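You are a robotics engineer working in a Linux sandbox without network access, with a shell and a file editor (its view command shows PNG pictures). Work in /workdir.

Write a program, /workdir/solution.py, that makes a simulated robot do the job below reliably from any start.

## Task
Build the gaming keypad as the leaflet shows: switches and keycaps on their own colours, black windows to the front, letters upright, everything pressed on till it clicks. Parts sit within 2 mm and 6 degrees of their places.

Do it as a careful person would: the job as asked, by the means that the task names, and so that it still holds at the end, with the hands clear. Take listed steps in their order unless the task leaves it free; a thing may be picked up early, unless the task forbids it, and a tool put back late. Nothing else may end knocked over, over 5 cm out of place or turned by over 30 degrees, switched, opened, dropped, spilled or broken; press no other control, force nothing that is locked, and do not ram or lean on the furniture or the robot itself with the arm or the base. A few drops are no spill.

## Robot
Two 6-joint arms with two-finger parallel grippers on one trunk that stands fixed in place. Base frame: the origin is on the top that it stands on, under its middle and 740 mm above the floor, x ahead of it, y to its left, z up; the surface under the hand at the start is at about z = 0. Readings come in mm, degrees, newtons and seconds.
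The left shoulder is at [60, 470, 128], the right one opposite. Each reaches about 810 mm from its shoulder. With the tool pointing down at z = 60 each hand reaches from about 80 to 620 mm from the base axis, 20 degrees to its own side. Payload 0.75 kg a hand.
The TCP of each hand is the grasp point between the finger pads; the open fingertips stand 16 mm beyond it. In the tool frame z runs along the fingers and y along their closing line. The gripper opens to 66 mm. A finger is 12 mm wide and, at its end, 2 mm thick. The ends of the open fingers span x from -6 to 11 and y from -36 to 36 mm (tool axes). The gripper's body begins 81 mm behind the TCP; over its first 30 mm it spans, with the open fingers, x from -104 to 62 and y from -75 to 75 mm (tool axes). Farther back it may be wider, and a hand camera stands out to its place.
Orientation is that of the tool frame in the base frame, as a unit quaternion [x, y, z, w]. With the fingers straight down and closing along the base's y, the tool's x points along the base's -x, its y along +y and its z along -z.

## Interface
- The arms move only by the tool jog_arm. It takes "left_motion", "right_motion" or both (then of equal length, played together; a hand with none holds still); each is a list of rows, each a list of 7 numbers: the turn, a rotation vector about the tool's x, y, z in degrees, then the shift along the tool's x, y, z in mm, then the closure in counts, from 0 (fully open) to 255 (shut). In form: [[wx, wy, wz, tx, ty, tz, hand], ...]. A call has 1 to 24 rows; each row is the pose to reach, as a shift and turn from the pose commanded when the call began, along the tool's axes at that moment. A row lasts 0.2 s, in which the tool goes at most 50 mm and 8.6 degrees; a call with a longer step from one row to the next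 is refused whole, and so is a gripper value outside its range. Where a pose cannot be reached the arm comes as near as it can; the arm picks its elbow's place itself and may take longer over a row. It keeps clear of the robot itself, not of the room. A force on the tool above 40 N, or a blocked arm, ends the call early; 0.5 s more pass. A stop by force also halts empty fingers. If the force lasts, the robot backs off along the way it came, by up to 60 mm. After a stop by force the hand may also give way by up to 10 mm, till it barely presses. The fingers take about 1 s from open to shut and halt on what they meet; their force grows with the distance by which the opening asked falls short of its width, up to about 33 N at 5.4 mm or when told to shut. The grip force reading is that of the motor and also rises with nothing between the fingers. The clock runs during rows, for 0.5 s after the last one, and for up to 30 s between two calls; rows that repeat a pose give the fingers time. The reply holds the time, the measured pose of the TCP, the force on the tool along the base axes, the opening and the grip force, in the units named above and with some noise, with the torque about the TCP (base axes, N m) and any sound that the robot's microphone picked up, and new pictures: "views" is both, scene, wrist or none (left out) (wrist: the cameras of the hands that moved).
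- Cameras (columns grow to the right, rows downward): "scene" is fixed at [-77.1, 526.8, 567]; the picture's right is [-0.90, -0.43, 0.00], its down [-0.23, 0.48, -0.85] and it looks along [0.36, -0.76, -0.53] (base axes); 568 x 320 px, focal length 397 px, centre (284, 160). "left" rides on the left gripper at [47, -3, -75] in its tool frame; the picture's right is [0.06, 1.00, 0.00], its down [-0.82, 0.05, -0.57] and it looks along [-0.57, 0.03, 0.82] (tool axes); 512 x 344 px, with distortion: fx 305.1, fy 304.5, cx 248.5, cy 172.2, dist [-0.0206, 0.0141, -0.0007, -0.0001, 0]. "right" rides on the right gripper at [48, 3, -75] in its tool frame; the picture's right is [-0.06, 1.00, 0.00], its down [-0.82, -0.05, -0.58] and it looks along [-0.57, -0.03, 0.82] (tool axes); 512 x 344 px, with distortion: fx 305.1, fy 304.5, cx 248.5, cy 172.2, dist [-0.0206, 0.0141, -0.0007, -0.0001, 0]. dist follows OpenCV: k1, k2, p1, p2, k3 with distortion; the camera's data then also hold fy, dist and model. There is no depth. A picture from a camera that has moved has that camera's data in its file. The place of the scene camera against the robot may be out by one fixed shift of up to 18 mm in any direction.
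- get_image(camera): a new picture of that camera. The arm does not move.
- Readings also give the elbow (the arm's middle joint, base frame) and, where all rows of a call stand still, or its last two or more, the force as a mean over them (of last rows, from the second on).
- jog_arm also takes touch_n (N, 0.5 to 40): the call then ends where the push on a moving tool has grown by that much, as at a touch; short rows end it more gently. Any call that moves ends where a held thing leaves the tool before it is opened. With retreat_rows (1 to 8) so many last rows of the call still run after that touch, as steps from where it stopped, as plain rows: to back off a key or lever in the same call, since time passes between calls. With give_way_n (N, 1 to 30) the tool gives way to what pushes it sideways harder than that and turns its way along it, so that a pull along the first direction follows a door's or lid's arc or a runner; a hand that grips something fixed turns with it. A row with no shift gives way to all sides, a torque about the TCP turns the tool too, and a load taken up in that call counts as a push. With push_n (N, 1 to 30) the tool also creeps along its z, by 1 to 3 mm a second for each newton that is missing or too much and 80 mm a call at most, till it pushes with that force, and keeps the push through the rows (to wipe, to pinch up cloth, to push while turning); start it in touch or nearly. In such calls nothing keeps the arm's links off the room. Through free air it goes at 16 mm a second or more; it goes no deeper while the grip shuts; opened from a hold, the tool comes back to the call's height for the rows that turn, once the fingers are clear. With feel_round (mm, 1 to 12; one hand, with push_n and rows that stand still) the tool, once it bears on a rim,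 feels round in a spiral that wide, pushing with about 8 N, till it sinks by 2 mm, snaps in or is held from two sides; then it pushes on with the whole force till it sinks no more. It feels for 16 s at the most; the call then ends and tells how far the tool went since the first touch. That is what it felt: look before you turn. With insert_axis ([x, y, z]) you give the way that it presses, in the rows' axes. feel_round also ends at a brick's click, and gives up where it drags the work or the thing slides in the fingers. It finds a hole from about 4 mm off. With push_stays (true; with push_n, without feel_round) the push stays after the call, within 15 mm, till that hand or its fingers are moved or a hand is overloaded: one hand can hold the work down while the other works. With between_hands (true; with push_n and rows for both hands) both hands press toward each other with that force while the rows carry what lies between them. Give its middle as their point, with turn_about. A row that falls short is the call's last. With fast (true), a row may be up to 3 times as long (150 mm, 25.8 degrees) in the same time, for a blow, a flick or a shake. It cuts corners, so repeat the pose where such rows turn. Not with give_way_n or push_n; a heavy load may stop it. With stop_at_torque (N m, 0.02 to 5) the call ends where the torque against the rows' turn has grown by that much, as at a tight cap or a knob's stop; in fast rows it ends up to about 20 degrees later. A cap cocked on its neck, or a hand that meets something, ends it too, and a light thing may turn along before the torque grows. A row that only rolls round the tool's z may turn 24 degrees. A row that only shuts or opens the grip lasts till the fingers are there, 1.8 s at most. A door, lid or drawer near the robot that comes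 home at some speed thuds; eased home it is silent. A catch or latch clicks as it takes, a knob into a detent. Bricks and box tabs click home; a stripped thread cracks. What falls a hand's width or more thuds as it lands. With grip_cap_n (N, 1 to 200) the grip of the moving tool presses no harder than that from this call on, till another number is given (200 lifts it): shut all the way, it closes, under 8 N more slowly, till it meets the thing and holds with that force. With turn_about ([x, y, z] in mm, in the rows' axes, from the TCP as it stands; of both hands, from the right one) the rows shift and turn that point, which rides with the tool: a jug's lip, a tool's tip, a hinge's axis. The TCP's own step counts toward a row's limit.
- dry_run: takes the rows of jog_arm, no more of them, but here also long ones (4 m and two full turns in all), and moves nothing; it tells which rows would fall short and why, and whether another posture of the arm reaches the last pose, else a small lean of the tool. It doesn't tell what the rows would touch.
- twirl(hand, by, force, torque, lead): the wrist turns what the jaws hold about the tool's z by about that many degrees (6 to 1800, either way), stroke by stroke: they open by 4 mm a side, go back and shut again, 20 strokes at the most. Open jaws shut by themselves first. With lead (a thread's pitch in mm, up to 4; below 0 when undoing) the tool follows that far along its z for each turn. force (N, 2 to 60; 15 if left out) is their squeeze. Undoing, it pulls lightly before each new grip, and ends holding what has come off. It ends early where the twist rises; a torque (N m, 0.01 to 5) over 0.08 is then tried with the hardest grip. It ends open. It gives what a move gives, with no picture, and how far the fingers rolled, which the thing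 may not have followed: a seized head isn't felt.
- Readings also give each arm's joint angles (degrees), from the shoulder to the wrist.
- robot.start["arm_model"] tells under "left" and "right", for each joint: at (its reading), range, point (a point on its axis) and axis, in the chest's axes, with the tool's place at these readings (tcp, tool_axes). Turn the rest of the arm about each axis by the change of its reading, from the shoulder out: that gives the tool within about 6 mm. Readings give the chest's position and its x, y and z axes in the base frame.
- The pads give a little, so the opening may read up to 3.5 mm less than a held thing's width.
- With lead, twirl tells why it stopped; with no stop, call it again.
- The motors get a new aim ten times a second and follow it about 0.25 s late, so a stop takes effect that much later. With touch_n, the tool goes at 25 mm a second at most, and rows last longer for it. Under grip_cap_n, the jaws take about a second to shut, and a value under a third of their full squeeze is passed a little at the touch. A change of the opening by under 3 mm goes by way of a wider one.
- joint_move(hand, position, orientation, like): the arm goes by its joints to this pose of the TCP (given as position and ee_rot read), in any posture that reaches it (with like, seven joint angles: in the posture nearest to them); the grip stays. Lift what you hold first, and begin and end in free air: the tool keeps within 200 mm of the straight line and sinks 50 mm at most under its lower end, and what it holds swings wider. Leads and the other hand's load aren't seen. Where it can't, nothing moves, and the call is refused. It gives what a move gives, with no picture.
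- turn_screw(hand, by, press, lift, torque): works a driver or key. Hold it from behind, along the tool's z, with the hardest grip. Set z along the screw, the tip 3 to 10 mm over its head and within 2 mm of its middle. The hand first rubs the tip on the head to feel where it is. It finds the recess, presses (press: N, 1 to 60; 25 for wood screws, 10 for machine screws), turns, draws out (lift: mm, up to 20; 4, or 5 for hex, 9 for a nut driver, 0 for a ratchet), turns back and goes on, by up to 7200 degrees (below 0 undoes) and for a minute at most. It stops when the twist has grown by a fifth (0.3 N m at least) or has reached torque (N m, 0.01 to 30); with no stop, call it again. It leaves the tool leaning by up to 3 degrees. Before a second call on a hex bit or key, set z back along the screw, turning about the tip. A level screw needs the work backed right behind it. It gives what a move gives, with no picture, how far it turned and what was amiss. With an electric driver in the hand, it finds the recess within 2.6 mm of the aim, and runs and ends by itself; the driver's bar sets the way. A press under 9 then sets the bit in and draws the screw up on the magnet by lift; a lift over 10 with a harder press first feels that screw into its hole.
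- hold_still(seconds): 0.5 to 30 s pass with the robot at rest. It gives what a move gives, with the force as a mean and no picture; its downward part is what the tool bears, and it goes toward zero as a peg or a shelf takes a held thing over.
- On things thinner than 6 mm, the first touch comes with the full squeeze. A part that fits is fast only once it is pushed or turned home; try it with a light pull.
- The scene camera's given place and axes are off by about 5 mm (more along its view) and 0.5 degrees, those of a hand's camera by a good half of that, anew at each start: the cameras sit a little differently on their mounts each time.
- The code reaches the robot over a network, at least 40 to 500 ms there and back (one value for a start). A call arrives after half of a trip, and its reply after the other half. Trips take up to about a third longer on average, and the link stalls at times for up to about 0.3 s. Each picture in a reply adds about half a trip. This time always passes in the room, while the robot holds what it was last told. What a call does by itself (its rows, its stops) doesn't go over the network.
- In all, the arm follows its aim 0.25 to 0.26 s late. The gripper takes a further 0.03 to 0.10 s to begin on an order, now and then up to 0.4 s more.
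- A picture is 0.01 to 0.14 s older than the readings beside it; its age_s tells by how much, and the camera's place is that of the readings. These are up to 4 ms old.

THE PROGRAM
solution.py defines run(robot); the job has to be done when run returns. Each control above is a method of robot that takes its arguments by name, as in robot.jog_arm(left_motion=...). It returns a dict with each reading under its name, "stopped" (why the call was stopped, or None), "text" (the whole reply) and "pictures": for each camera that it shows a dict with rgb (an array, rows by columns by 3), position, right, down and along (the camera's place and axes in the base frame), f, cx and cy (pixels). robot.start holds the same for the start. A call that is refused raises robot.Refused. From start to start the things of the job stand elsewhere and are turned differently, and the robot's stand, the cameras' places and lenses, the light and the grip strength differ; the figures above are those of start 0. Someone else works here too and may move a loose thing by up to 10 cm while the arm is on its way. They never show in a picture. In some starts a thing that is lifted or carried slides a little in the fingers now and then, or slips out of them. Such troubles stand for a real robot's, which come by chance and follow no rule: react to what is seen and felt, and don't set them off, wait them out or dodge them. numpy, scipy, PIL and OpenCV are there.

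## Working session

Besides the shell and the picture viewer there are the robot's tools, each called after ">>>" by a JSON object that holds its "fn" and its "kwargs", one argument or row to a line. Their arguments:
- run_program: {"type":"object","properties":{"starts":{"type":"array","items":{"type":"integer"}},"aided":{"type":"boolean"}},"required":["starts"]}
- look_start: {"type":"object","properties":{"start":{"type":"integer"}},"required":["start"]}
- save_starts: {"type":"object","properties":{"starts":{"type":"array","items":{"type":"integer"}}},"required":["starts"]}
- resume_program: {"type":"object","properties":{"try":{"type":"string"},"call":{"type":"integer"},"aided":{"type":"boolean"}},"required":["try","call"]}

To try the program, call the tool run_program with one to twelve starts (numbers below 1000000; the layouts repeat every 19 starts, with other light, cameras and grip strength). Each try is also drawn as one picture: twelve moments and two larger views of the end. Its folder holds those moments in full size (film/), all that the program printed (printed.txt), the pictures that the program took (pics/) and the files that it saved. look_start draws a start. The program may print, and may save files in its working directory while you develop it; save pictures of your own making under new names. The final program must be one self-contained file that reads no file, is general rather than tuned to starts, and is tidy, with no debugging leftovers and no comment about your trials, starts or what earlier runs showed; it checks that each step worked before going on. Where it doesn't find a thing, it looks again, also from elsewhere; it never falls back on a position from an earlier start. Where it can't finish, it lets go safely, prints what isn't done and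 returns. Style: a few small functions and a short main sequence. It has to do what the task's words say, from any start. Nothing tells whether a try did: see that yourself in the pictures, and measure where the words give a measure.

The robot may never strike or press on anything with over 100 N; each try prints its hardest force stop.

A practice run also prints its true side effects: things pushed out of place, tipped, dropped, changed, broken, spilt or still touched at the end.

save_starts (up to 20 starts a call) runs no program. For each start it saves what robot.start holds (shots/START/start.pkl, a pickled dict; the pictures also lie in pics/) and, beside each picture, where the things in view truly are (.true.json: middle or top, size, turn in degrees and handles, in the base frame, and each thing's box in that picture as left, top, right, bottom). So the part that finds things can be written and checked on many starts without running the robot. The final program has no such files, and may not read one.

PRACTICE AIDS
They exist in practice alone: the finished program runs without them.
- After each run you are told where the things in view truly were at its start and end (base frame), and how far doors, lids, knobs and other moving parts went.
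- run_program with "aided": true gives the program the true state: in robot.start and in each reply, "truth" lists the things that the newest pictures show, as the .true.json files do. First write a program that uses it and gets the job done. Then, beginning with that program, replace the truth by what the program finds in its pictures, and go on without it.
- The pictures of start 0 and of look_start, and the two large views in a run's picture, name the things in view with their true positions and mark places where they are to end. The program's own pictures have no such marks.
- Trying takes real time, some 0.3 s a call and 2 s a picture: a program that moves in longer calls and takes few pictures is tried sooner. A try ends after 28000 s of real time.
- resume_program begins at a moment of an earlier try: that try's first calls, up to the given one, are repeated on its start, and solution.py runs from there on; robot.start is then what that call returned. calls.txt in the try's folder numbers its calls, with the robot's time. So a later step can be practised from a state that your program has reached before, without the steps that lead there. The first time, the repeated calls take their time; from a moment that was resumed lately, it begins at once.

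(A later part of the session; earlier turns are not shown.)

View /workdir/my/m.png

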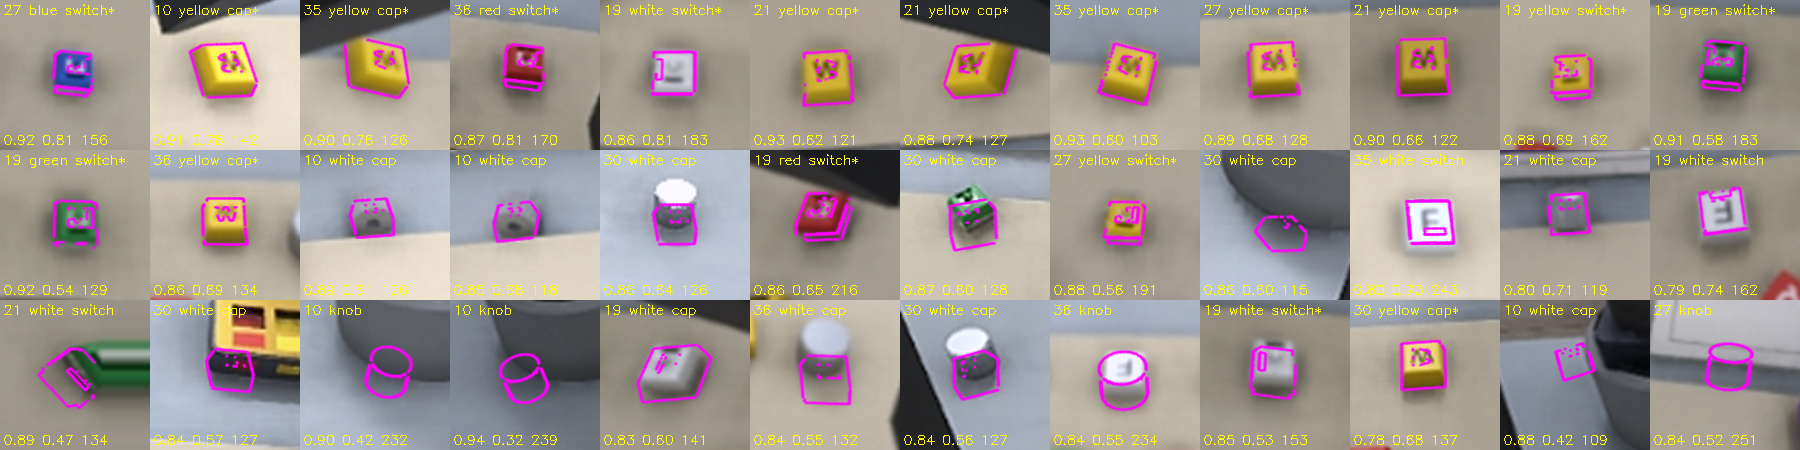

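```bash
cd /workdir; ls src dev; wc -l src/*; cat src/s0_head.py src/s1_geom.py src/s2_shapes.py
```

```text
dev:
an1.py
an2.py
an3.py
an4.py
arm1.py
base0.py
build.sh
cover.py
crop.py
fitparts.py
kin.py
lay.py
lib.py
mk.py
mont.py
rect.py
shapes_dev.py
show.py
t1.py
t2.py
t3.py
t4.py
t5.py
t6.py
t7.py
t8.py
t9.py
tools.py
vis.py

src:
dbg.py
s0_head.py
s1_geom.py
s2_shapes.py
s3_view.py
s4_arm.py
s5_find.py
x1.py
x2.py
x3.py
   28 src/dbg.py
   15 src/s0_head.py
   65 src/s1_geom.py
  185 src/s2_shapes.py
  220 src/s3_view.py
  207 src/s4_arm.py
  222 src/s5_find.py
   84 src/x1.py
   24 src/x2.py
   21 src/x3.py
 1071 total
"""Builds the gaming keypad: switches, keycaps, top frame and volume knob, in the leaflet's order.

Poses are 4 x 4 matrices in the base frame (mm, degrees). A part's own axes have x along the
row of keys (red to knob), y to the back and z up.
"""
from functools import cached_property
from typing import NamedTuple

import cv2
import numpy as np
from scipy.optimize import least_squares
from scipy.spatial import cKDTree
from scipy.spatial.transform import Rotation


# ---------------------------------------------------------------- poses

def turn(vector):
    return cv2.Rodrigues(np.radians(np.asarray(vector, float)))[0]


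def turn_of(R):
    return Rotation.from_matrix(R).as_rotvec(degrees=True)


def pose(place=(0, 0, 0), R=np.eye(3)):
    T = np.eye(4)
    T[:3, :3], T[:3, 3] = R, place
    return T


def level(x, y, z, yaw=0):
    return pose([x, y, z], turn([0, 0, yaw]))


def inv(T):
    return pose(-T[:3, :3].T @ T[:3, 3], T[:3, :3].T)


def carry(T, points):
    return np.asarray(points, float) @ T[:3, :3].T + T[:3, 3]


def moved(T, step):
    """T shifted by step[:3] and turned about its own origin by step[3:], both in base axes."""
    return pose(T[:3, 3] + step[:3], turn(step[3:]) @ T[:3, :3])


def offset(A, B):
    """The step that takes B to A."""
    return np.r_[A[:3, 3] - B[:3, 3], turn_of(A[:3, :3] @ B[:3, :3].T)]


def raised(T, height):
    return pose([0, 0, height]) @ T


def yaw_of(T):
    return np.degrees(np.arctan2(T[1, 0] - T[0, 1], T[0, 0] + T[1, 1]))


def tilt_of(T):
    return np.degrees(np.arccos(np.clip(T[2, 2], -1, 1)))


def apart(A, B):
    return np.linalg.norm(A[:2, 3] - B[:2, 3])


def wrapped(angle):
    return (angle + 180) % 360 - 180


def ramp(x, low, high):
    return np.clip((x - low) / (high - low), 0, 1)


DOWN = pose(R=np.diag([-1.0, 1.0, -1.0]))


# ---------------------------------------------------------------- the kit

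COLOURS = ['red', 'yellow', 'green', 'blue', 'white']
HUES = {'red': 0, 'yellow': 50, 'gold': 43, 'green': 132, 'blue': 222, 'purple': 272}
PAINTS = {'any': (0, 0, 0), 'black': (40, 40, 40), 'white': (215, 215, 220), 'grey': (175, 175, 185), 'dark': (60, 60, 60),
          'red': (190, 42, 40), 'yellow': (225, 190, 35), 'gold': (200, 160, 60), 'green': (42, 150, 65),
          'blue': (42, 88, 200), 'purple': (115, 55, 175)}
TONES = list(PAINTS)
KEY_X = {colour: -50.1 + 19.05 * k for k, colour in enumerate(COLOURS)}
SHAFT_X = 50.0
CASE = np.array([131.2, 46.6])
BOARD = np.array([480.0, 160.0])
LETTERS = {
    'red': [[(-1.4, 4.3), (-3, 3.2), (-3.5, 2), (-3.5, -0.2), (-2.5, -1.8), (-0.8, -2.6), (0.5, -4.2), (2.5, -4.2),
             (2.7, -3.5), (1.4, -3), (1.2, -2.5), (2.2, -1.9), (3.2, -0.6), (3.4, 1.5), (3, 3), (1.9, 4), (0.3, 4.5)],
            [(-1.7, 2.2), (-1.8, 0.1), (-1.3, -0.8), (0, -1.3), (1.4, -0.5), (1.7, 1.5), (1, 2.8), (-0.6, 3.2)]],
    'yellow': [[(-4.4, 3.1), (-2.7, -3.3), (-1.4, -3.3), (0, 1.4), (1.4, -3.3), (2.7, -3.3), (4.4, 3.1), (3.2, 3.1),
                (2.1, -1.8), (0.7, 3.1), (-0.7, 3.1), (-2.1, -1.8), (-3.2, 3.1)]],
    'green': [[(-3.6, -4.3), (3.5, -4.3), (3.5, -2.8), (-1.7, -2.8), (-1.7, -0.6), (2.8, -0.6), (2.8, 0.85),
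               (-1.7, 0.85), (-1.7, 3), (3.2, 3), (3.2, 4.4), (-3.6, 4.4)]],
    'blue': [[(-3.9, 4.3), (-3.9, -4.4), (-2.1, -4.4), (-2.1, -1.2), (0, -1.2), (2, -4.4), (3.9, -4.4), (1.9, -0.8),
              (3.6, 1), (3.2, 3.2), (1.3, 4.3)],
             [(-2.1, 0.4), (0.6, 0.4), (1.7, 1.1), (1.7, 2), (1.1, 2.7), (-2.1, 2.9)]],
    'white': [[(3, 4.1), (-3, 4.1), (-3, -4.1), (-1.5, -4.1), (-1.5, -1), (2.9, -1), (2.9, 0.15), (-1.5, 0.15),
               (-1.5, 3), (3, 3)]],
}


class Kind(NamedTuple):
    """How a kind of part is held and seated. Heights are in the part's own axes."""
    width: float    # between the pads
    middle: float   # height of the point that is gripped
    tip: float      # height of the fingertips
    seat: float     # height over the plate when it is home
    clear: float    # height over its seat at which it touches nothing


KINDS = {'case': Kind(46.6, -5, -8.5, 0, 0), 'switch': Kind(15.2, 3.5, 1.8, 0, 8), 'cap': Kind(18, 4.6, 1.8, 6.5, 11.5),
         'frame': Kind(47.8, 4, 1.8, 0, 20), 'knob': Kind(19.6, 7.3, 4, 8.2, 12)}
ORDER = [f'{colour} {kind}' for kind in ('switch', 'cap') for colour in COLOURS] + ['frame', 'knob']


def kind_of(name):
    return KINDS[name.split()[-1]]


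def seat_of(name):
    """A part's place in the axes of the case."""
    return pose([{**KEY_X, 'frame': 0, 'knob': SHAFT_X}[name.split()[0]], 0, kind_of(name).seat])


def box(width, depth, x=0, y=0, radius=0):
    corners = []
    for k, (sx, sy) in enumerate([(1, 1), (-1, 1), (-1, -1), (1, -1)]):
        for a in np.radians(90 * k + np.array([0, 30, 60, 90] if radius else [0])):
            corners.append([x + sx * (width / 2 - radius) + radius * np.cos(a),
                            y + sy * (depth / 2 - radius) + radius * np.sin(a)])
    return np.array(corners)


def disc(diameter, x=0, sides=12):
    a = np.arange(sides) * 2 * np.pi / sides
    return np.c_[x + diameter / 2 * np.cos(a), diameter / 2 * np.sin(a)]


def at_height(outline, z):
    return np.c_[outline, np.full(len(outline), z)]


def solid(low, z0, high, z1, tone, top=None):
    """The faces of a prism or frustum, the top one last, each as (corners, tone, middle of the solid)."""
    a, b = at_height(low, z0), at_height(high, z1)
    middle = np.r_[low.mean(0), (z0 + z1) / 2]
    sides = [(np.array([a[k - 1], a[k], b[k], b[k - 1]]), tone, middle) for k in range(len(a))]
    return sides + [(a[::-1], tone, middle), (b, top or tone, middle)]


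def block(outline, z0, z1, tone, top=None):
    return solid(outline, z0, outline, z1, tone, top)


def marked(faces, z, marks):
    """Faces with marks (outline, tone) painted on the last solid, at height z."""
    return faces + [(at_height(np.array(outline, float), z), tone, faces[-1][2]) for outline, tone in marks]


def cross(span, bar):
    arm = np.array([[span, -bar], [span, bar], [bar, bar]]) / 2
    return np.vstack([arm @ turn([0, 0, 90 * k])[:2, :2].T for k in range(4)])


def case_faces():
    """The origin lies on top of the plate."""
    faces = marked(block(box(*CASE, radius=5), -16.5, 0, 'dark', 'gold'), 0,
                   [mark for colour, x in KEY_X.items()
                    for mark in ((box(14.4, 14.4, x), 'any'), (box(14, 9, x, -15.55), colour))])
    faces += [(np.insert(box(10.1, 5.2, x, -7.6), 1, -24, axis=1), colour, faces[0][2]) for colour, x in KEY_X.items()]
    return faces + block(disc(9.1, SHAFT_X), 0, 6, 'grey') + block(disc(6, SHAFT_X), 6, 17.2, 'grey')


PS = dict(b0=12.8, b1=13.5, hb=-4.9, fl=15.4, h0=15.1, tw=12.6, td=11.7, ht=5.9, mw=7.0, md=5.3, ww=7.3, wd=2.1, wy=-4.8, sp=3.95, sb=1.2, hs=9.7, fh=0.8)
PC = dict(base=18.0, tw=15.15, td=15.5, h=9.05, lz=9.55, ls=1.018, lx=0, ly=-0.08, cs=3.9, cb=1.0)
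PK = dict(d=19.6, dt=19.4, h=14.6)


def switch_faces(colour):
    """The origin lies under the flange, which comes to rest on the plate."""
    p = PS
    housing = marked(solid(box(p['h0'], p['h0']), p['fh'], box(p['tw'], p['td']), p['ht'], colour), p['ht'],
                     [(box(p['mw'], p['md']), 'white'), (box(p['ww'], p['wd'], 0, p['wy']), 'black')])
    return (solid(box(p['b0'], p['b0']), p['hb'], box(p['b1'], p['b1']), 0, 'white') + block(box(p['fl'], p['fl']), 0, p['fh'], 'white') + housing
            + block(cross(p['sp'], p['sb']), p['ht'], p['hs'], colour))


def cap_faces(colour):
    p = PC
    ink = 'black' if colour in ('yellow', 'white') else 'white'
    faces = marked(solid(box(p['base'], p['base']), 0, box(p['tw'], p['td']), p['h'], colour), p['lz'], zip([np.array(l) * p['ls'] + [p['lx'], p['ly']] for l in LETTERS[colour]], (ink, colour)))
    return marked(faces, 0, [(cross(p['cs'], p['cb'])[::-1], 'black')])


def frame_faces():
    outer, window = box(131.7, 47.8, radius=4), box(95.9, 19.3, -12.1)
    ring = np.vstack([outer, outer[:1], window[:1], window[::-1]])
    return marked(block(ring, 0, 7.5, 'purple'), 7.5, [(disc(10.6, SHAFT_X), 'any')])


def knob_faces():
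    return marked(solid(disc(PK['d'], sides=24), 0, disc(PK['dt'], sides=24), PK['h'], 'grey', 'white'), 0, [(disc(6)[::-1], 'dark')])


def finger_faces(width, whole):
    """The fingers as a hand's camera sees them: their ends, or (whole) all that they hide."""
    outline = np.array([[8.5, 0.5, 16.8], [-1.15, -0.1, 15.2], [-13.7, 3.26, -20.6], [15.9, 17.3, -20.6]])
    if whole:
        outline = np.vstack([outline[:2], [[-27.5, 6.96, -60], [-30, 120, -60], [20, 120, -40], [18.1, 22.3, -31.8]]])
    return [(((outline + [0, width / 2, 0]) * [1, side, 1])[::side], 'black', np.zeros(3)) for side in (1, -1)]


class Shape:
    """Flat faces, with points spaced along their edges."""

    def __init__(self, faces, spacing=1.0):
        self.faces, outlines = faces, [face[0] for face in faces]
        self.corners = np.vstack(outlines)
        self.ends = np.cumsum([len(outline) for outline in outlines])
        self.tones = np.array([TONES.index(face[1]) for face in faces])
        self.middles = np.array([face[2] for face in faces])
        self.anchors = np.array([outline[0] for outline in outlines])
        following = np.vstack([np.roll(outline, -1, 0) for outline in outlines])
        self.normals = np.add.reduceat(np.cross(self.corners, following), np.r_[0, self.ends[:-1]])
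        self.normals /= np.linalg.norm(self.normals, axis=1)[:, None]
        edges = following - self.corners
        lengths = np.linalg.norm(edges, axis=1)
        counts = np.round(lengths / spacing).astype(int)
        k = np.repeat(np.arange(len(edges)), counts)
        share = np.concatenate([(np.arange(n) + 0.5) / n for n in counts if n])
        self.points = self.corners[k] + edges[k] * share[:, None]
        self.tangents = edges[k] / lengths[k, None]
        self.owners = np.searchsorted(self.ends, k, side='right')

    def facing(self, eye):
        return ((eye - self.anchors) * self.normals).sum(1) > 0


def keypad_shape(parts):
    """The case with these parts on it."""
    faces = case_faces()
    for name in parts:
        seat = seat_of(name)
        faces += [(carry(seat, corners), tone, carry(seat, middle)) for corners, tone, middle in SHAPES[name].faces]
    return Shape(faces, 1.2)


def hand_shape(width):
    shape = Shape(finger_faces(width, True), 20)
    shape.normals[:], shape.anchors[:] = [0, 0, -1], 0
    return shape


SHAPES = {'case': keypad_shape([]), 'frame': Shape(frame_faces(), 1.5), 'knob': Shape(knob_faces(), 0.7),
          **{colour + ' switch': Shape(switch_faces(colour), 0.7) for colour in COLOURS},
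          **{colour + ' cap': Shape(cap_faces(colour), 0.7) for colour in COLOURS}}
```

```bash
cd /workdir; cat src/s3_view.py
```

```text
# ---------------------------------------------------------------- pictures

def likeness(rgb, tone):
    """How much each pixel looks like a tone, from 0 to 1."""
    top, low = rgb.max(-1), rgb.min(-1)
    strength = (top - low) / (top + 12)
    if tone in HUES:
        r, g, b = rgb[..., 0], rgb[..., 1], rgb[..., 2]
        hue = np.degrees(np.arctan2(1.732 * (g - b), 2 * r - g - b))
        like = ramp(np.abs((hue - HUES[tone] + 180) % 360 - 180), 30, 16) * ramp(strength, 0.25, 0.42)
        return np.maximum(like, ramp(np.minimum(r, g), 215, 235)) if tone == 'gold' else like
    if tone == 'black':
        return ramp(top, 130, 70)
    return ramp(strength, 0.55, 0.3)


def grown(mask, margin):
    """A mask made wider by so many pixels, or narrower."""
    kernel = cv2.getStructuringElement(cv2.MORPH_ELLIPSE, (2 * abs(margin) + 1,) * 2)
    return (cv2.dilate if margin > 0 else cv2.erode)(mask.astype(np.uint8), kernel) > 0


def pixels_of(mask):
    return np.argwhere(mask)[:, ::-1]


def warmth(rgb):
    return (rgb[..., 0] - rgb[..., 2]) / (rgb[..., 0] + rgb[..., 2] + 10)


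class Sight(NamedTuple):
    """A pose found in a picture, how well its edge points suit (0 to 1), their number, and how firmly they fix it."""
    pose: np.ndarray
    score: float = 0
    count: int = 0
    information: np.ndarray = np.zeros((6, 6))
    look: float = 0

    @property
    def trust(self):
        return self.look + 0.4 * self.score

    @property
    def weight(self):
        return (self.score - 0.3) * self.count ** 0.5 if self.count else -np.inf


class View:
    """An undistorted picture, the pose of its camera, and the shapes that stand in front of all else."""

    def __init__(self, picture, eye, cover=(), gains=1):
        self.eye, self.cover = eye, list(cover)
        self.focus = np.array([picture['f'], picture.get('fy', picture['f'])])
        self.centre = np.array([picture['cx'], picture['cy']])
        self.size = picture['rgb'].shape[1::-1]
        K = np.r_[np.c_[np.diag(self.focus), self.centre], [[0, 0, 1]]]
        maps = cv2.initUndistortRectifyMap(K, np.array(picture.get('dist', [0] * 5), float), None, K, self.size,
                                           cv2.CV_32FC1)
        self.rgb = cv2.remap(picture['rgb'].astype(np.float32), *maps, cv2.INTER_CUBIC,
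                             borderMode=cv2.BORDER_REPLICATE).clip(0, 255) * np.float32(gains)
        self.open = ~self.mask(self.cover, 4)

    def project(self, points):
        c = carry(inv(self.eye), points)
        return c[..., :2] / np.maximum(c[..., 2:], 5) * self.focus + self.centre

    def on_level(self, pixels, z):
        """Where the rays through these pixels come down to height z."""
        rays = np.insert((np.asarray(pixels) - self.centre) / self.focus, 2, 1, axis=-1) @ self.eye[:3, :3].T
        return self.eye[:3, 3] + rays * (z - self.eye[2, 3]) / np.minimum(rays[..., 2:], -0.05)

    def mask(self, items, margin):
        return grown(self.draw(items)[0][::2, ::2] > 0, margin)

    def shown(self, points):
        """The share of these points that lie in the picture and not behind the fingers."""
        pixels = self.project(points).astype(np.float32)[None]
        return cv2.remap(self.open.astype(np.uint8), pixels, None, cv2.INTER_NEAREST).mean()

    @cached_property
    def smooth(self):
        return cv2.GaussianBlur(self.rgb, (0, 0), 0.7)

    @cached_property
    def ground(self):
        """The picture as it would be without the small things in it. Hidden pixels count for neither side."""
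        chequer = np.indices(self.open.shape).sum(0)[..., None] % 2 * 255
        reach = int(26 * self.focus[0] / max(self.eye[2, 3], 90))
        rgb = np.where(self.open[..., None], self.smooth.clip(0, 255), chequer).astype(np.uint8)
        return cv2.medianBlur(rgb, 2 * reach + 1).astype(np.float32)

    def draw(self, items):
        """Which face shows at each half pixel (later items cover earlier ones), and the faces' tones and normals."""
        labels = np.zeros((self.size[1] * 2, self.size[0] * 2), np.uint16)
        tones, normals, first = [[0]], [[0, 0, 0]], 1
        for shape, T in items:
            eye = carry(inv(T), self.eye[:3, 3])
            corners = np.round((self.project(carry(T, shape.corners)) * 2 + 0.5) * 16).astype(np.int32)
            polygons, facing = np.split(corners, shape.ends[:-1]), shape.facing(eye)
            away = np.abs(shape.middles - eye).round(1)
            for k in np.lexsort(-away.T):
                if facing[k]:
                    cv2.fillPoly(labels, [polygons[k]], int(first + k), shift=4)
            first += len(shape.tones)
            tones.append(shape.tones)
            normals.append(shape.normals @ T[:3, :3].T)
        return labels, np.concatenate(tones), np.vstack(normals)

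    def edges(self, shape, T, behind=(), before=()):
        """The edge points that should show: each one's place on the shape, pixel, outward normal and two tones."""
        labels, tones, normals = self.draw([*behind, (shape, T), *before, *self.cover])
        first = 1 + sum(len(other.tones) for other, _ in behind)
        last = first + len(shape.tones)
        pixels = self.project(carry(T, shape.points))
        along = self.project(carry(T, shape.points + 0.1 * shape.tangents)) - pixels
        out = along[:, ::-1] * [-1, 1] / (np.linalg.norm(along, axis=1)[:, None] + 1e-9)
        inside = ((pixels > 3) & (pixels < np.array(self.size) - 4)).all(1)
        probes = pixels[:, None] + out[:, None] * np.array([-1.7, -0.8, 0.8, 1.7])[:, None]
        probes = np.round(probes * 2 + 0.5).astype(int) * inside[:, None, None]
        seen = labels[probes[..., 1], probes[..., 0]].astype(int)
        own, tone, mine = shape.owners + first, tones[seen], (seen >= first) & (seen < last)
        keep = (inside & shape.facing(carry(inv(T), self.eye[:3, 3]))[shape.owners] & mine[:, 1]
                & ((normals[seen[:, 1]] * normals[own]).sum(1) > 0.85) & (tone[:, 1] == tones[own])
                & (tone[:, 0] == tone[:, 1]) & (tone[:, 2] == tone[:, 3]) & (seen[:, 2:] < last).all(1)
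                & ((tone[:, 2] != tone[:, 1]) | ~mine[:, 2]))
        return shape.points[keep], pixels[keep], out[keep], tone[keep, 1], tone[keep, 2]

    def profiles(self, pixels, out, inner, outer, reach):
        """For each edge point, how well each half pixel along its normal suits that edge, and how steep it is."""
        steps = np.arange(-reach - 4, reach + 4.01, 0.5)
        probes = pixels[:, None] + out[:, None] * steps[:, None]
        line = sum(cv2.remap(self.rgb, (probes + out[:, None, ::-1] * [k, -k]).astype(np.float32), None,
                             cv2.INTER_LINEAR, borderMode=cv2.BORDER_REPLICATE) for k in (-0.8, 0, 0.8)) / 3
        slope = np.sqrt(((line[:, 5:-3] - line[:, 3:-5]) ** 2).mean(-1))
        sharp = slope - cv2.erode(slope, np.ones((1, 9)))
        suit = sharp / (sharp + 4)
        within, without = line[:, 1:-7], line[:, 7:-1]
        for tones, near, others, far in ((inner, within, outer, without), (outer, without, inner, within)):
            for tone in set(tones) - {0}:
                rows, name = tones == tone, TONES[tone]
                suit[rows] *= 0.1 + 0.9 * likeness(near[rows], name)
                if name == 'black':
                    suit[rows] *= 0.05 + 0.95 * ramp((far[rows].max(-1) + 5) / (near[rows].max(-1) + 5), 1.15, 1.8)
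                elif name in HUES:
                    suit[rows] *= 1 - 0.6 * likeness(far[rows], name) * (others[rows, None] <= TONES.index('dark'))
        suit[:, 1:-1] *= (slope[:, 1:-1] >= slope[:, :-2]) & (slope[:, 1:-1] > slope[:, 2:])
        return steps[8:-8], suit[:, 4:-4], slope[:, 4:-4]

    def match(self, pixels, out, inner, outer, reach):
        """For each edge point, how far along its normal the picture has that edge, and how surely."""
        steps, suit, slope = self.profiles(pixels, out, inner, outer, reach)
        i, j = np.arange(len(suit)), (suit * np.exp(-(steps / reach) ** 2)).argmax(1).clip(1, len(steps) - 2)
        left, top, right = slope[i, j - 1], slope[i, j], slope[i, j + 1]
        return steps[j] + 0.5 * np.clip(0.5 * (right - left) / (2 * top - left - right + 1e-6), -0.5, 0.5), suit[i, j]

    def slide(self, shape, T, reach, behind=(), before=()):
        """T shifted across the picture, by up to reach pixels, to where the shape's edges suit best."""
        points, pixels, out, inner, outer = self.edges(shape, T, behind, before)
        if len(points) < 12:
            return Sight(T)
        suit = cv2.dilate(self.profiles(pixels, out, inner, outer, reach)[1], np.ones((1, 7)))
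        shifts = np.mgrid[-reach:reach + 1:2, -reach:reach + 1:2].reshape(2, -1).T
        shifts = shifts[np.linalg.norm(shifts, axis=1) < reach]
        scores = suit[np.arange(len(out)), np.round((shifts @ out.T + reach) * 2).astype(int)].mean(1)
        depth = carry(inv(self.eye) @ T, points)[:, 2].mean()
        return Sight(pose(self.eye[:3, :2] @ (shifts[scores.argmax()] / self.focus * depth)) @ T, scores.max(), len(out))

    def fit(self, shape, T, spread, behind=(), before=(), prior=None, axes=np.eye(3), reaches=(7, 4, 3, 2)):
        """The pose near T that suits the picture best; spread tells how far it may lie from the prior, along axes."""
        prior, axes = T if prior is None else prior, np.kron(np.eye(2), axes)
        stiffness = axes @ np.diag(1 / np.array(spread, float) ** 2) @ axes.T
        for reach in reaches:
            points, pixels, out, inner, outer = self.edges(shape, T, behind, before)
            if len(points) < 12:
                return Sight(T)
            shift, suit = self.match(pixels, out, inner, outer, reach)
            goal = (pixels * out).sum(1) + shift
            for _ in range(4):
                places = carry(T, points)
                c = carry(inv(self.eye), places)
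                miss = goal - (self.project(places) * out).sum(1)
                g = out * self.focus / c[:, 2:]
                g = np.c_[g, -(g * c[:, :2]).sum(1) / c[:, 2]] @ self.eye[:3, :3].T
                J = np.c_[g, np.radians(np.cross(places - T[:3, 3], g))]
                weights = suit / (miss ** 2 + (0.3 * reach) ** 2)
                information = J.T @ (J * weights[:, None])
                T = moved(T, np.linalg.solve(information + stiffness,
                                             J.T @ (weights * miss) + stiffness @ offset(prior, T)))
        return Sight(T, np.mean(ramp(suit, 0.1, 0.5) * np.exp(-(miss / 0.9) ** 2)), len(points), information)

    def resemblance(self, shape, T):
        """The share of what stands out round a small thing that a shaded drawing of it explains."""
        middle = T[:3, 3] + T[:3, :3] @ (shape.corners.min(0) + shape.corners.max(0)) / 2
        radius = 17 * self.focus[0] / max(carry(inv(self.eye), middle)[2], 60)
        centre = self.project(middle)
        (u0, v0), (u1, v1) = (np.clip(centre + side * radius, 0, self.size).astype(int) for side in (-1, 1))
        weights = ramp(np.linalg.norm(np.mgrid[u0:u1, v0:v1].T - centre, axis=-1), radius, 0.75 * radius)
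        weights = (weights * self.open[v0:v1, u0:u1])[..., None]
        shown = self.shown(carry(T, shape.points))
        if shown < 0.5:
            return 0
        labels, tones, normals = self.draw([(shape, T)])
        labels, paints = labels[2 * v0:2 * v1, 2 * u0:2 * u1], np.array(list(PAINTS.values()))[tones]
        inks = [np.isin(tones, TONES.index(tone))[:, None] for tone in ('black', 'white')]
        table = np.hstack([paints, *(paints * n[:, None] for n in normals.T), *inks, np.sign(tones)[:, None]])
        layers = cv2.resize(table.astype(np.float32)[labels], None, fx=0.5, fy=0.5, interpolation=cv2.INTER_LINEAR)
        *shades, black, white, cover = np.split(cv2.GaussianBlur(layers, (0, 0), 1.1), [3, 6, 9, 12, 13, 14], axis=-1)
        ground, rgb = self.ground[v0:v1, u0:u1], self.smooth[v0:v1, u0:u1]
        shadows = [cv2.GaussianBlur(1 - cover, (0, 0), radius / 5)[..., None] * shades[0],
                   cv2.GaussianBlur(cover, (0, 0), radius / 5)[..., None] * (1 - cover) * ground]
        A = np.array([(layer * weights).ravel() for layer in [*shades, *shadows, black * ground, white * ground]])
        b = ((rgb - (1 - cover) * ground) * weights).ravel()
        rest = b - np.linalg.solve(A @ A.T + 1e3 * np.eye(len(A)), A @ b) @ A
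        return (1 - (rest ** 2).sum() / (((rgb - ground) ** 2 + 9) * weights ** 2).sum()) * min(1, shown + 0.1)

    def best(self, shape, guesses, reach, spread, behind=(), axes=np.eye(3)):
        """The best sight of a shape near any of these poses."""
        slid = sorted(((self.slide(shape, T, reach, behind), T) for T in guesses), key=lambda pair: -pair[0].weight)
        sights = [self.fit(shape, sight.pose, spread, behind, (), T, axes) for sight, T in slid[:2 + len(slid) // 12]]
        return max(sights, key=lambda sight: sight.weight, default=Sight(pose()))
```

```bash
cd /workdir; cat src/s4_arm.py
```

```text
# ---------------------------------------------------------------- the arms

JOINTS = [0, 1, 3, 4, 5, 6]
LEADS = np.array([[-0.25, -1.5, -0.65, -0.25, -0.25, -0.4],    # aim minus angle of each joint, on its way down
                  [0.25, 0.1, 0.2, 0.25, 0.25, 0.4]])          # and on its way up
STIFFNESS = np.array([3000, 3700, 3700, 1500, 1500, 800])      # N mm per degree
MOUNTS = {'left': pose([47.5, -2.85, -75.1], turn([-28.11, -26.44, 83.62])),
          'right': pose([47.5, 2.85, -75.2], turn([-26.89, -28.51, 90.21]))}
TRUNK = at_height(np.zeros((40, 2)), np.linspace(0, 400, 40))
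MAX_REACH = 560


class Setback(Exception):
    """A step did not go as planned."""


def body_room(tool, points):
    """How far the gripper's body and camera stay clear of these points."""
    x, y, z = carry(inv(tool), points).T
    gaps = np.array([np.abs(x + 21) - 83, np.abs(y) - 75, z + 70])
    return (np.linalg.norm(gaps.clip(0), axis=0) + gaps.max(0).clip(None, 0)).min()


def finger_room(tool, width, points):
    """How far the fingers, open to this width, and the gap between them stay clear of these points."""
    x, y, z = carry(inv(tool), points).T
    back = 17 - z
    return np.max([np.abs(x - 3) - 6 - 0.3 * back, np.abs(y) - width / 2 - 2 - 0.45 * back, -back], axis=0).min()


class Chain:
    """The kinematics of an arm."""

    def __init__(self, start, side):
        model, chest = start['arm_model'][side], np.round(start['chest position'])
        self.at, self.range = np.array(model['at'])[JOINTS], np.array(model['range'])[JOINTS]
        self.points, self.axes = np.array(model['point'])[JOINTS] + chest, np.array(model['axis'])[JOINTS]
        self.axes /= np.linalg.norm(self.axes, axis=1)[:, None]
        self.home = pose(model['tcp'] + chest, Rotation.from_matrix(np.array(model['tool_axes']).T).as_matrix())

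    def forward(self, q):
        """The tool's pose and its change for a degree of each joint."""
        T, points, axes = np.eye(4), [], []
        for point, axis, angle in zip(self.points, self.axes, q - self.at):
            points.append(carry(T, point))
            axes.append(T[:3, :3] @ axis)
            R = turn(axis * angle)
            T = T @ pose(point - R @ point, R)
        T = T @ self.home
        return T, np.c_[np.radians(np.cross(axes, T[:3, 3] - points)), axes].T

    def inverse(self, T, q):
        for _ in range(40):
            reached, J = self.forward(q)
            miss = offset(T, reached)
            if np.abs(miss).max() < 1e-3:
                break
            step = np.linalg.solve(J.T @ J + 1e-4 * np.eye(6), J.T @ miss)
            q = q + step * min(1, 20 / np.abs(step).max())
        return q


class Arm:
    """One arm. Its joints are soft and read a little wrong: both are learnt and made up for."""

    def __init__(self, robot, side):
        self.robot, self.side, self.sign = robot, side, 1 if side == 'left' else -1
        self.chain, self.mount, self.gains = Chain(robot.start, side), MOUNTS[side], 1
        self.shoulder = self.chain.points[0, :2]
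        self.error, self.leads = np.zeros(6), LEADS.copy()
        self.closure, self.clicked, self.parked, self.other = 0, False, False, None
        self.read(robot.start)
        self.aim = self.q

    def read(self, reply):
        self.reply, self.width = reply, reply[self.side + '_width']
        T = pose(reply[self.side + '_position'], Rotation.from_quat(reply[self.side + '_ee_rot']).as_matrix())
        self.q = self.chain.inverse(T, np.array(reply[self.side + '_joint angles'])[JOINTS])
        self.listen(reply)

    def listen(self, reply):
        self.clicked |= 'snap' in str(reply.get('heard'))

    def tool_at(self, q):
        return self.chain.forward(q + self.error)[0]

    @property
    def tool(self):
        return self.tool_at(self.q)

    def distance(self, points):
        return np.linalg.norm(points[..., :2] - self.shoulder, axis=-1)

    def joints_for(self, T):
        x, y = T[:2, 3] - self.shoulder
        bearing = np.degrees(np.arctan2(y, x))
        guess = np.array([-self.sign * bearing, 10, 90, 0, 70, self.sign * (yaw_of(T @ DOWN) - bearing)])
        return wrapped(self.chain.inverse(T, guess) - self.error)

    def reaches(self, T):
        """Whether the tool can be at T, clear of the trunk, with the elbow bent and no joint near its stop."""
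        if not 170 < self.distance(T[:3, 3]) < 680 or body_room(T, TRUNK) < 24:
            return False
        q = self.joints_for(T)
        return bool(np.abs(offset(T, self.tool_at(q))).max() < 0.1 and q[2] > 30 and q[4] > 12
                    and (np.abs(q - self.chain.range.mean(1)) < np.ptp(self.chain.range, axis=1) / 2 - 6).all())

    def lead(self, q, way):
        """How far each joint's aim has to be ahead for its sag and, going up (way 1) or down (-1), its friction."""
        down, up = self.leads - [[0, 0.0036 * (self.distance(self.tool_at(q)[:3, 3]) - 450), 0, 0, 0, 0], [0] * 6]
        return (up + down) / 2 + way * (up - down) / 2

    def play(self, aims, pace=None):
        """Aims the joints at these angles, with as many rows between them as it takes to keep to pace (mm a row)."""
        rows = []
        for last, aim in zip([self.aim, *aims], aims):
            speeds = np.array([self.chain.forward(q)[1] @ (aim - last) for q in np.linspace(last, aim, 5)])
            count = np.linalg.norm(speeds.reshape(5, 2, 3), axis=2).max(0) / [pace or 40, 7.8]
            rows += list(np.linspace(last, aim, int(count.max()) + 2)[1:])
        for first in range(0, len(rows), 24):
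            origin, batch = inv(self.chain.forward(self.aim)[0]), rows[first:first + 24]
            steps = [origin @ self.chain.forward(aim)[0] for aim in batch]
            motion = [[*turn_of(T[:3, :3]).tolist(), *T[:3, 3].tolist(), self.closure] for T in steps]
            self.read(self.robot.jog_arm(**{self.side + '_motion': motion}))
            self.aim = self.q if self.reply['stopped'] else batch[-1]
            if self.reply['stopped']:
                raise Setback(self.reply['stopped'])

    def follow(self, stops, pace, learn=0.4):
        """Takes the joints through these angles, and learns from how far they fall short."""
        aims, q, way = [], self.q, np.zeros(6)
        for stop in stops:
            way, q = np.where(np.abs(stop - q) > 0.08, np.sign(stop - q), way), stop
            aims.append(q + self.lead(q, way))
        last = aims[-2] if len(aims) > 1 else self.aim
        share = min(1, 1.2 * pace / (np.linalg.norm(offset(self.tool_at(last), self.tool_at(aims[-1]))) + 1e-6))
        self.play(aims[:-1] + [aims[-1] + (last - aims[-1]) * share * left for left in (0.7, 0.25, 0, 0)], pace)
        short = q - self.q
        if learn and np.abs(short).max() > 2.5:
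            self.aim = self.q + self.lead(self.q, way)
        else:
            self.leads += learn * short.clip(-0.6, 0.6) * [way < 0, way > 0]
            middle, band = self.leads.mean(0), (self.leads[1] - self.leads[0]) / (LEADS[1] - LEADS[0])
            self.leads = middle + (LEADS - LEADS.mean(0)) * band.clip(0.3, 2)

    def go(self, *goals, pace=15, learn=0):
        self.follow([self.joints_for(T) for T in goals], pace, learn)

    def travel(self, goal, height=0, pace=40):
        """Takes the tool to a far pose: up to this height, wide of the trunk, and down again."""
        ends = [self.tool, goal]
        if apart(*ends) < 25 and np.abs(offset(*ends)[3:]).max() < 20:
            return self.follow([self.joints_for(goal)], min(pace, 20))
        highs = [self.joints_for(raised(T, max(0, height - T[2, 3]))) for T in ends]
        swings = [max(0, 150 - T[0, 3]) * (abs(T[1, 3]) < 170) / self.distance(T[:3, 3]) for T in ends]
        wides = [q - np.degrees([swing, 0, 0, 0, 0, 0]) for q, swing in zip(highs, swings)]
        stops = [highs[0], *wides, highs[1], self.joints_for(goal)]
        self.follow([q for q, last in zip(stops, [self.q, *stops]) if np.abs(q - last).max() > 0.01], pace)

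    def creep(self, goal, within):
        """Comes down on a pose slowly and from one side, so that friction acts the same way each time."""
        axis = -goal[:3, 2]
        above, aside = (self.joints_for(pose(axis * rise) @ goal) for rise in (12, 22))
        for attempt in range(4):
            start = [self.joints_for(pose(axis * 12) @ self.tool)] * int(axis @ offset(self.tool, goal)[:3] < 10)
            self.follow([*start, aside + [0.5, 0, 0, 0.7, 0, 1], above, self.joints_for(goal)], 7, 0.75)
            if (np.abs(carry(inv(goal), self.tool[:3, 3])) < np.array(within) * (1 + 0.25 * attempt)).all():
                break

    def bear(self, force):
        """Pushes along the fingers with this force (N) from where the tool is."""
        T, J = self.chain.forward(self.q + self.error)
        self.play([self.q + self.lead(self.q, 0) + np.degrees(J[:3].T @ T[:3, 2] * force) / STIFFNESS], 3 if force else 8)

    def set_opening(self, width):
        self.closure = int(np.clip(255 * (1 - width / 66), 0, 255))

    def grip(self, width):
        self.set_opening(width)
        self.play([self.aim])

    def park(self):
        if not self.parked:
            self.travel(level(230, 330 * self.sign, 200, -40 * self.sign) @ DOWN, 150)
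            self.parked = True

    def set_out(self, goal, height):
        """Travels with open fingers, the other arm being out of the way."""
        self.other.park()
        self.parked = False
        if self.tool[2, 3] < height - 10 and apart(self.tool, goal) > 25:
            self.go(raised(self.tool, height - self.tool[2, 3]), pace=30)
        self.set_opening(66)
        self.travel(goal, height)

    def shoot(self):
        reply = self.robot.get_image(camera=self.side)
        self.listen(reply)
        return reply['pictures'][self.side], self.q, self.width

    def view(self, shot):
        picture, q, width = shot
        tool = self.tool_at(q)
        return View(picture, tool @ self.mount, [(hand_shape(width), tool)], self.gains)

    def look(self):
        return self.view(self.shoot())
```

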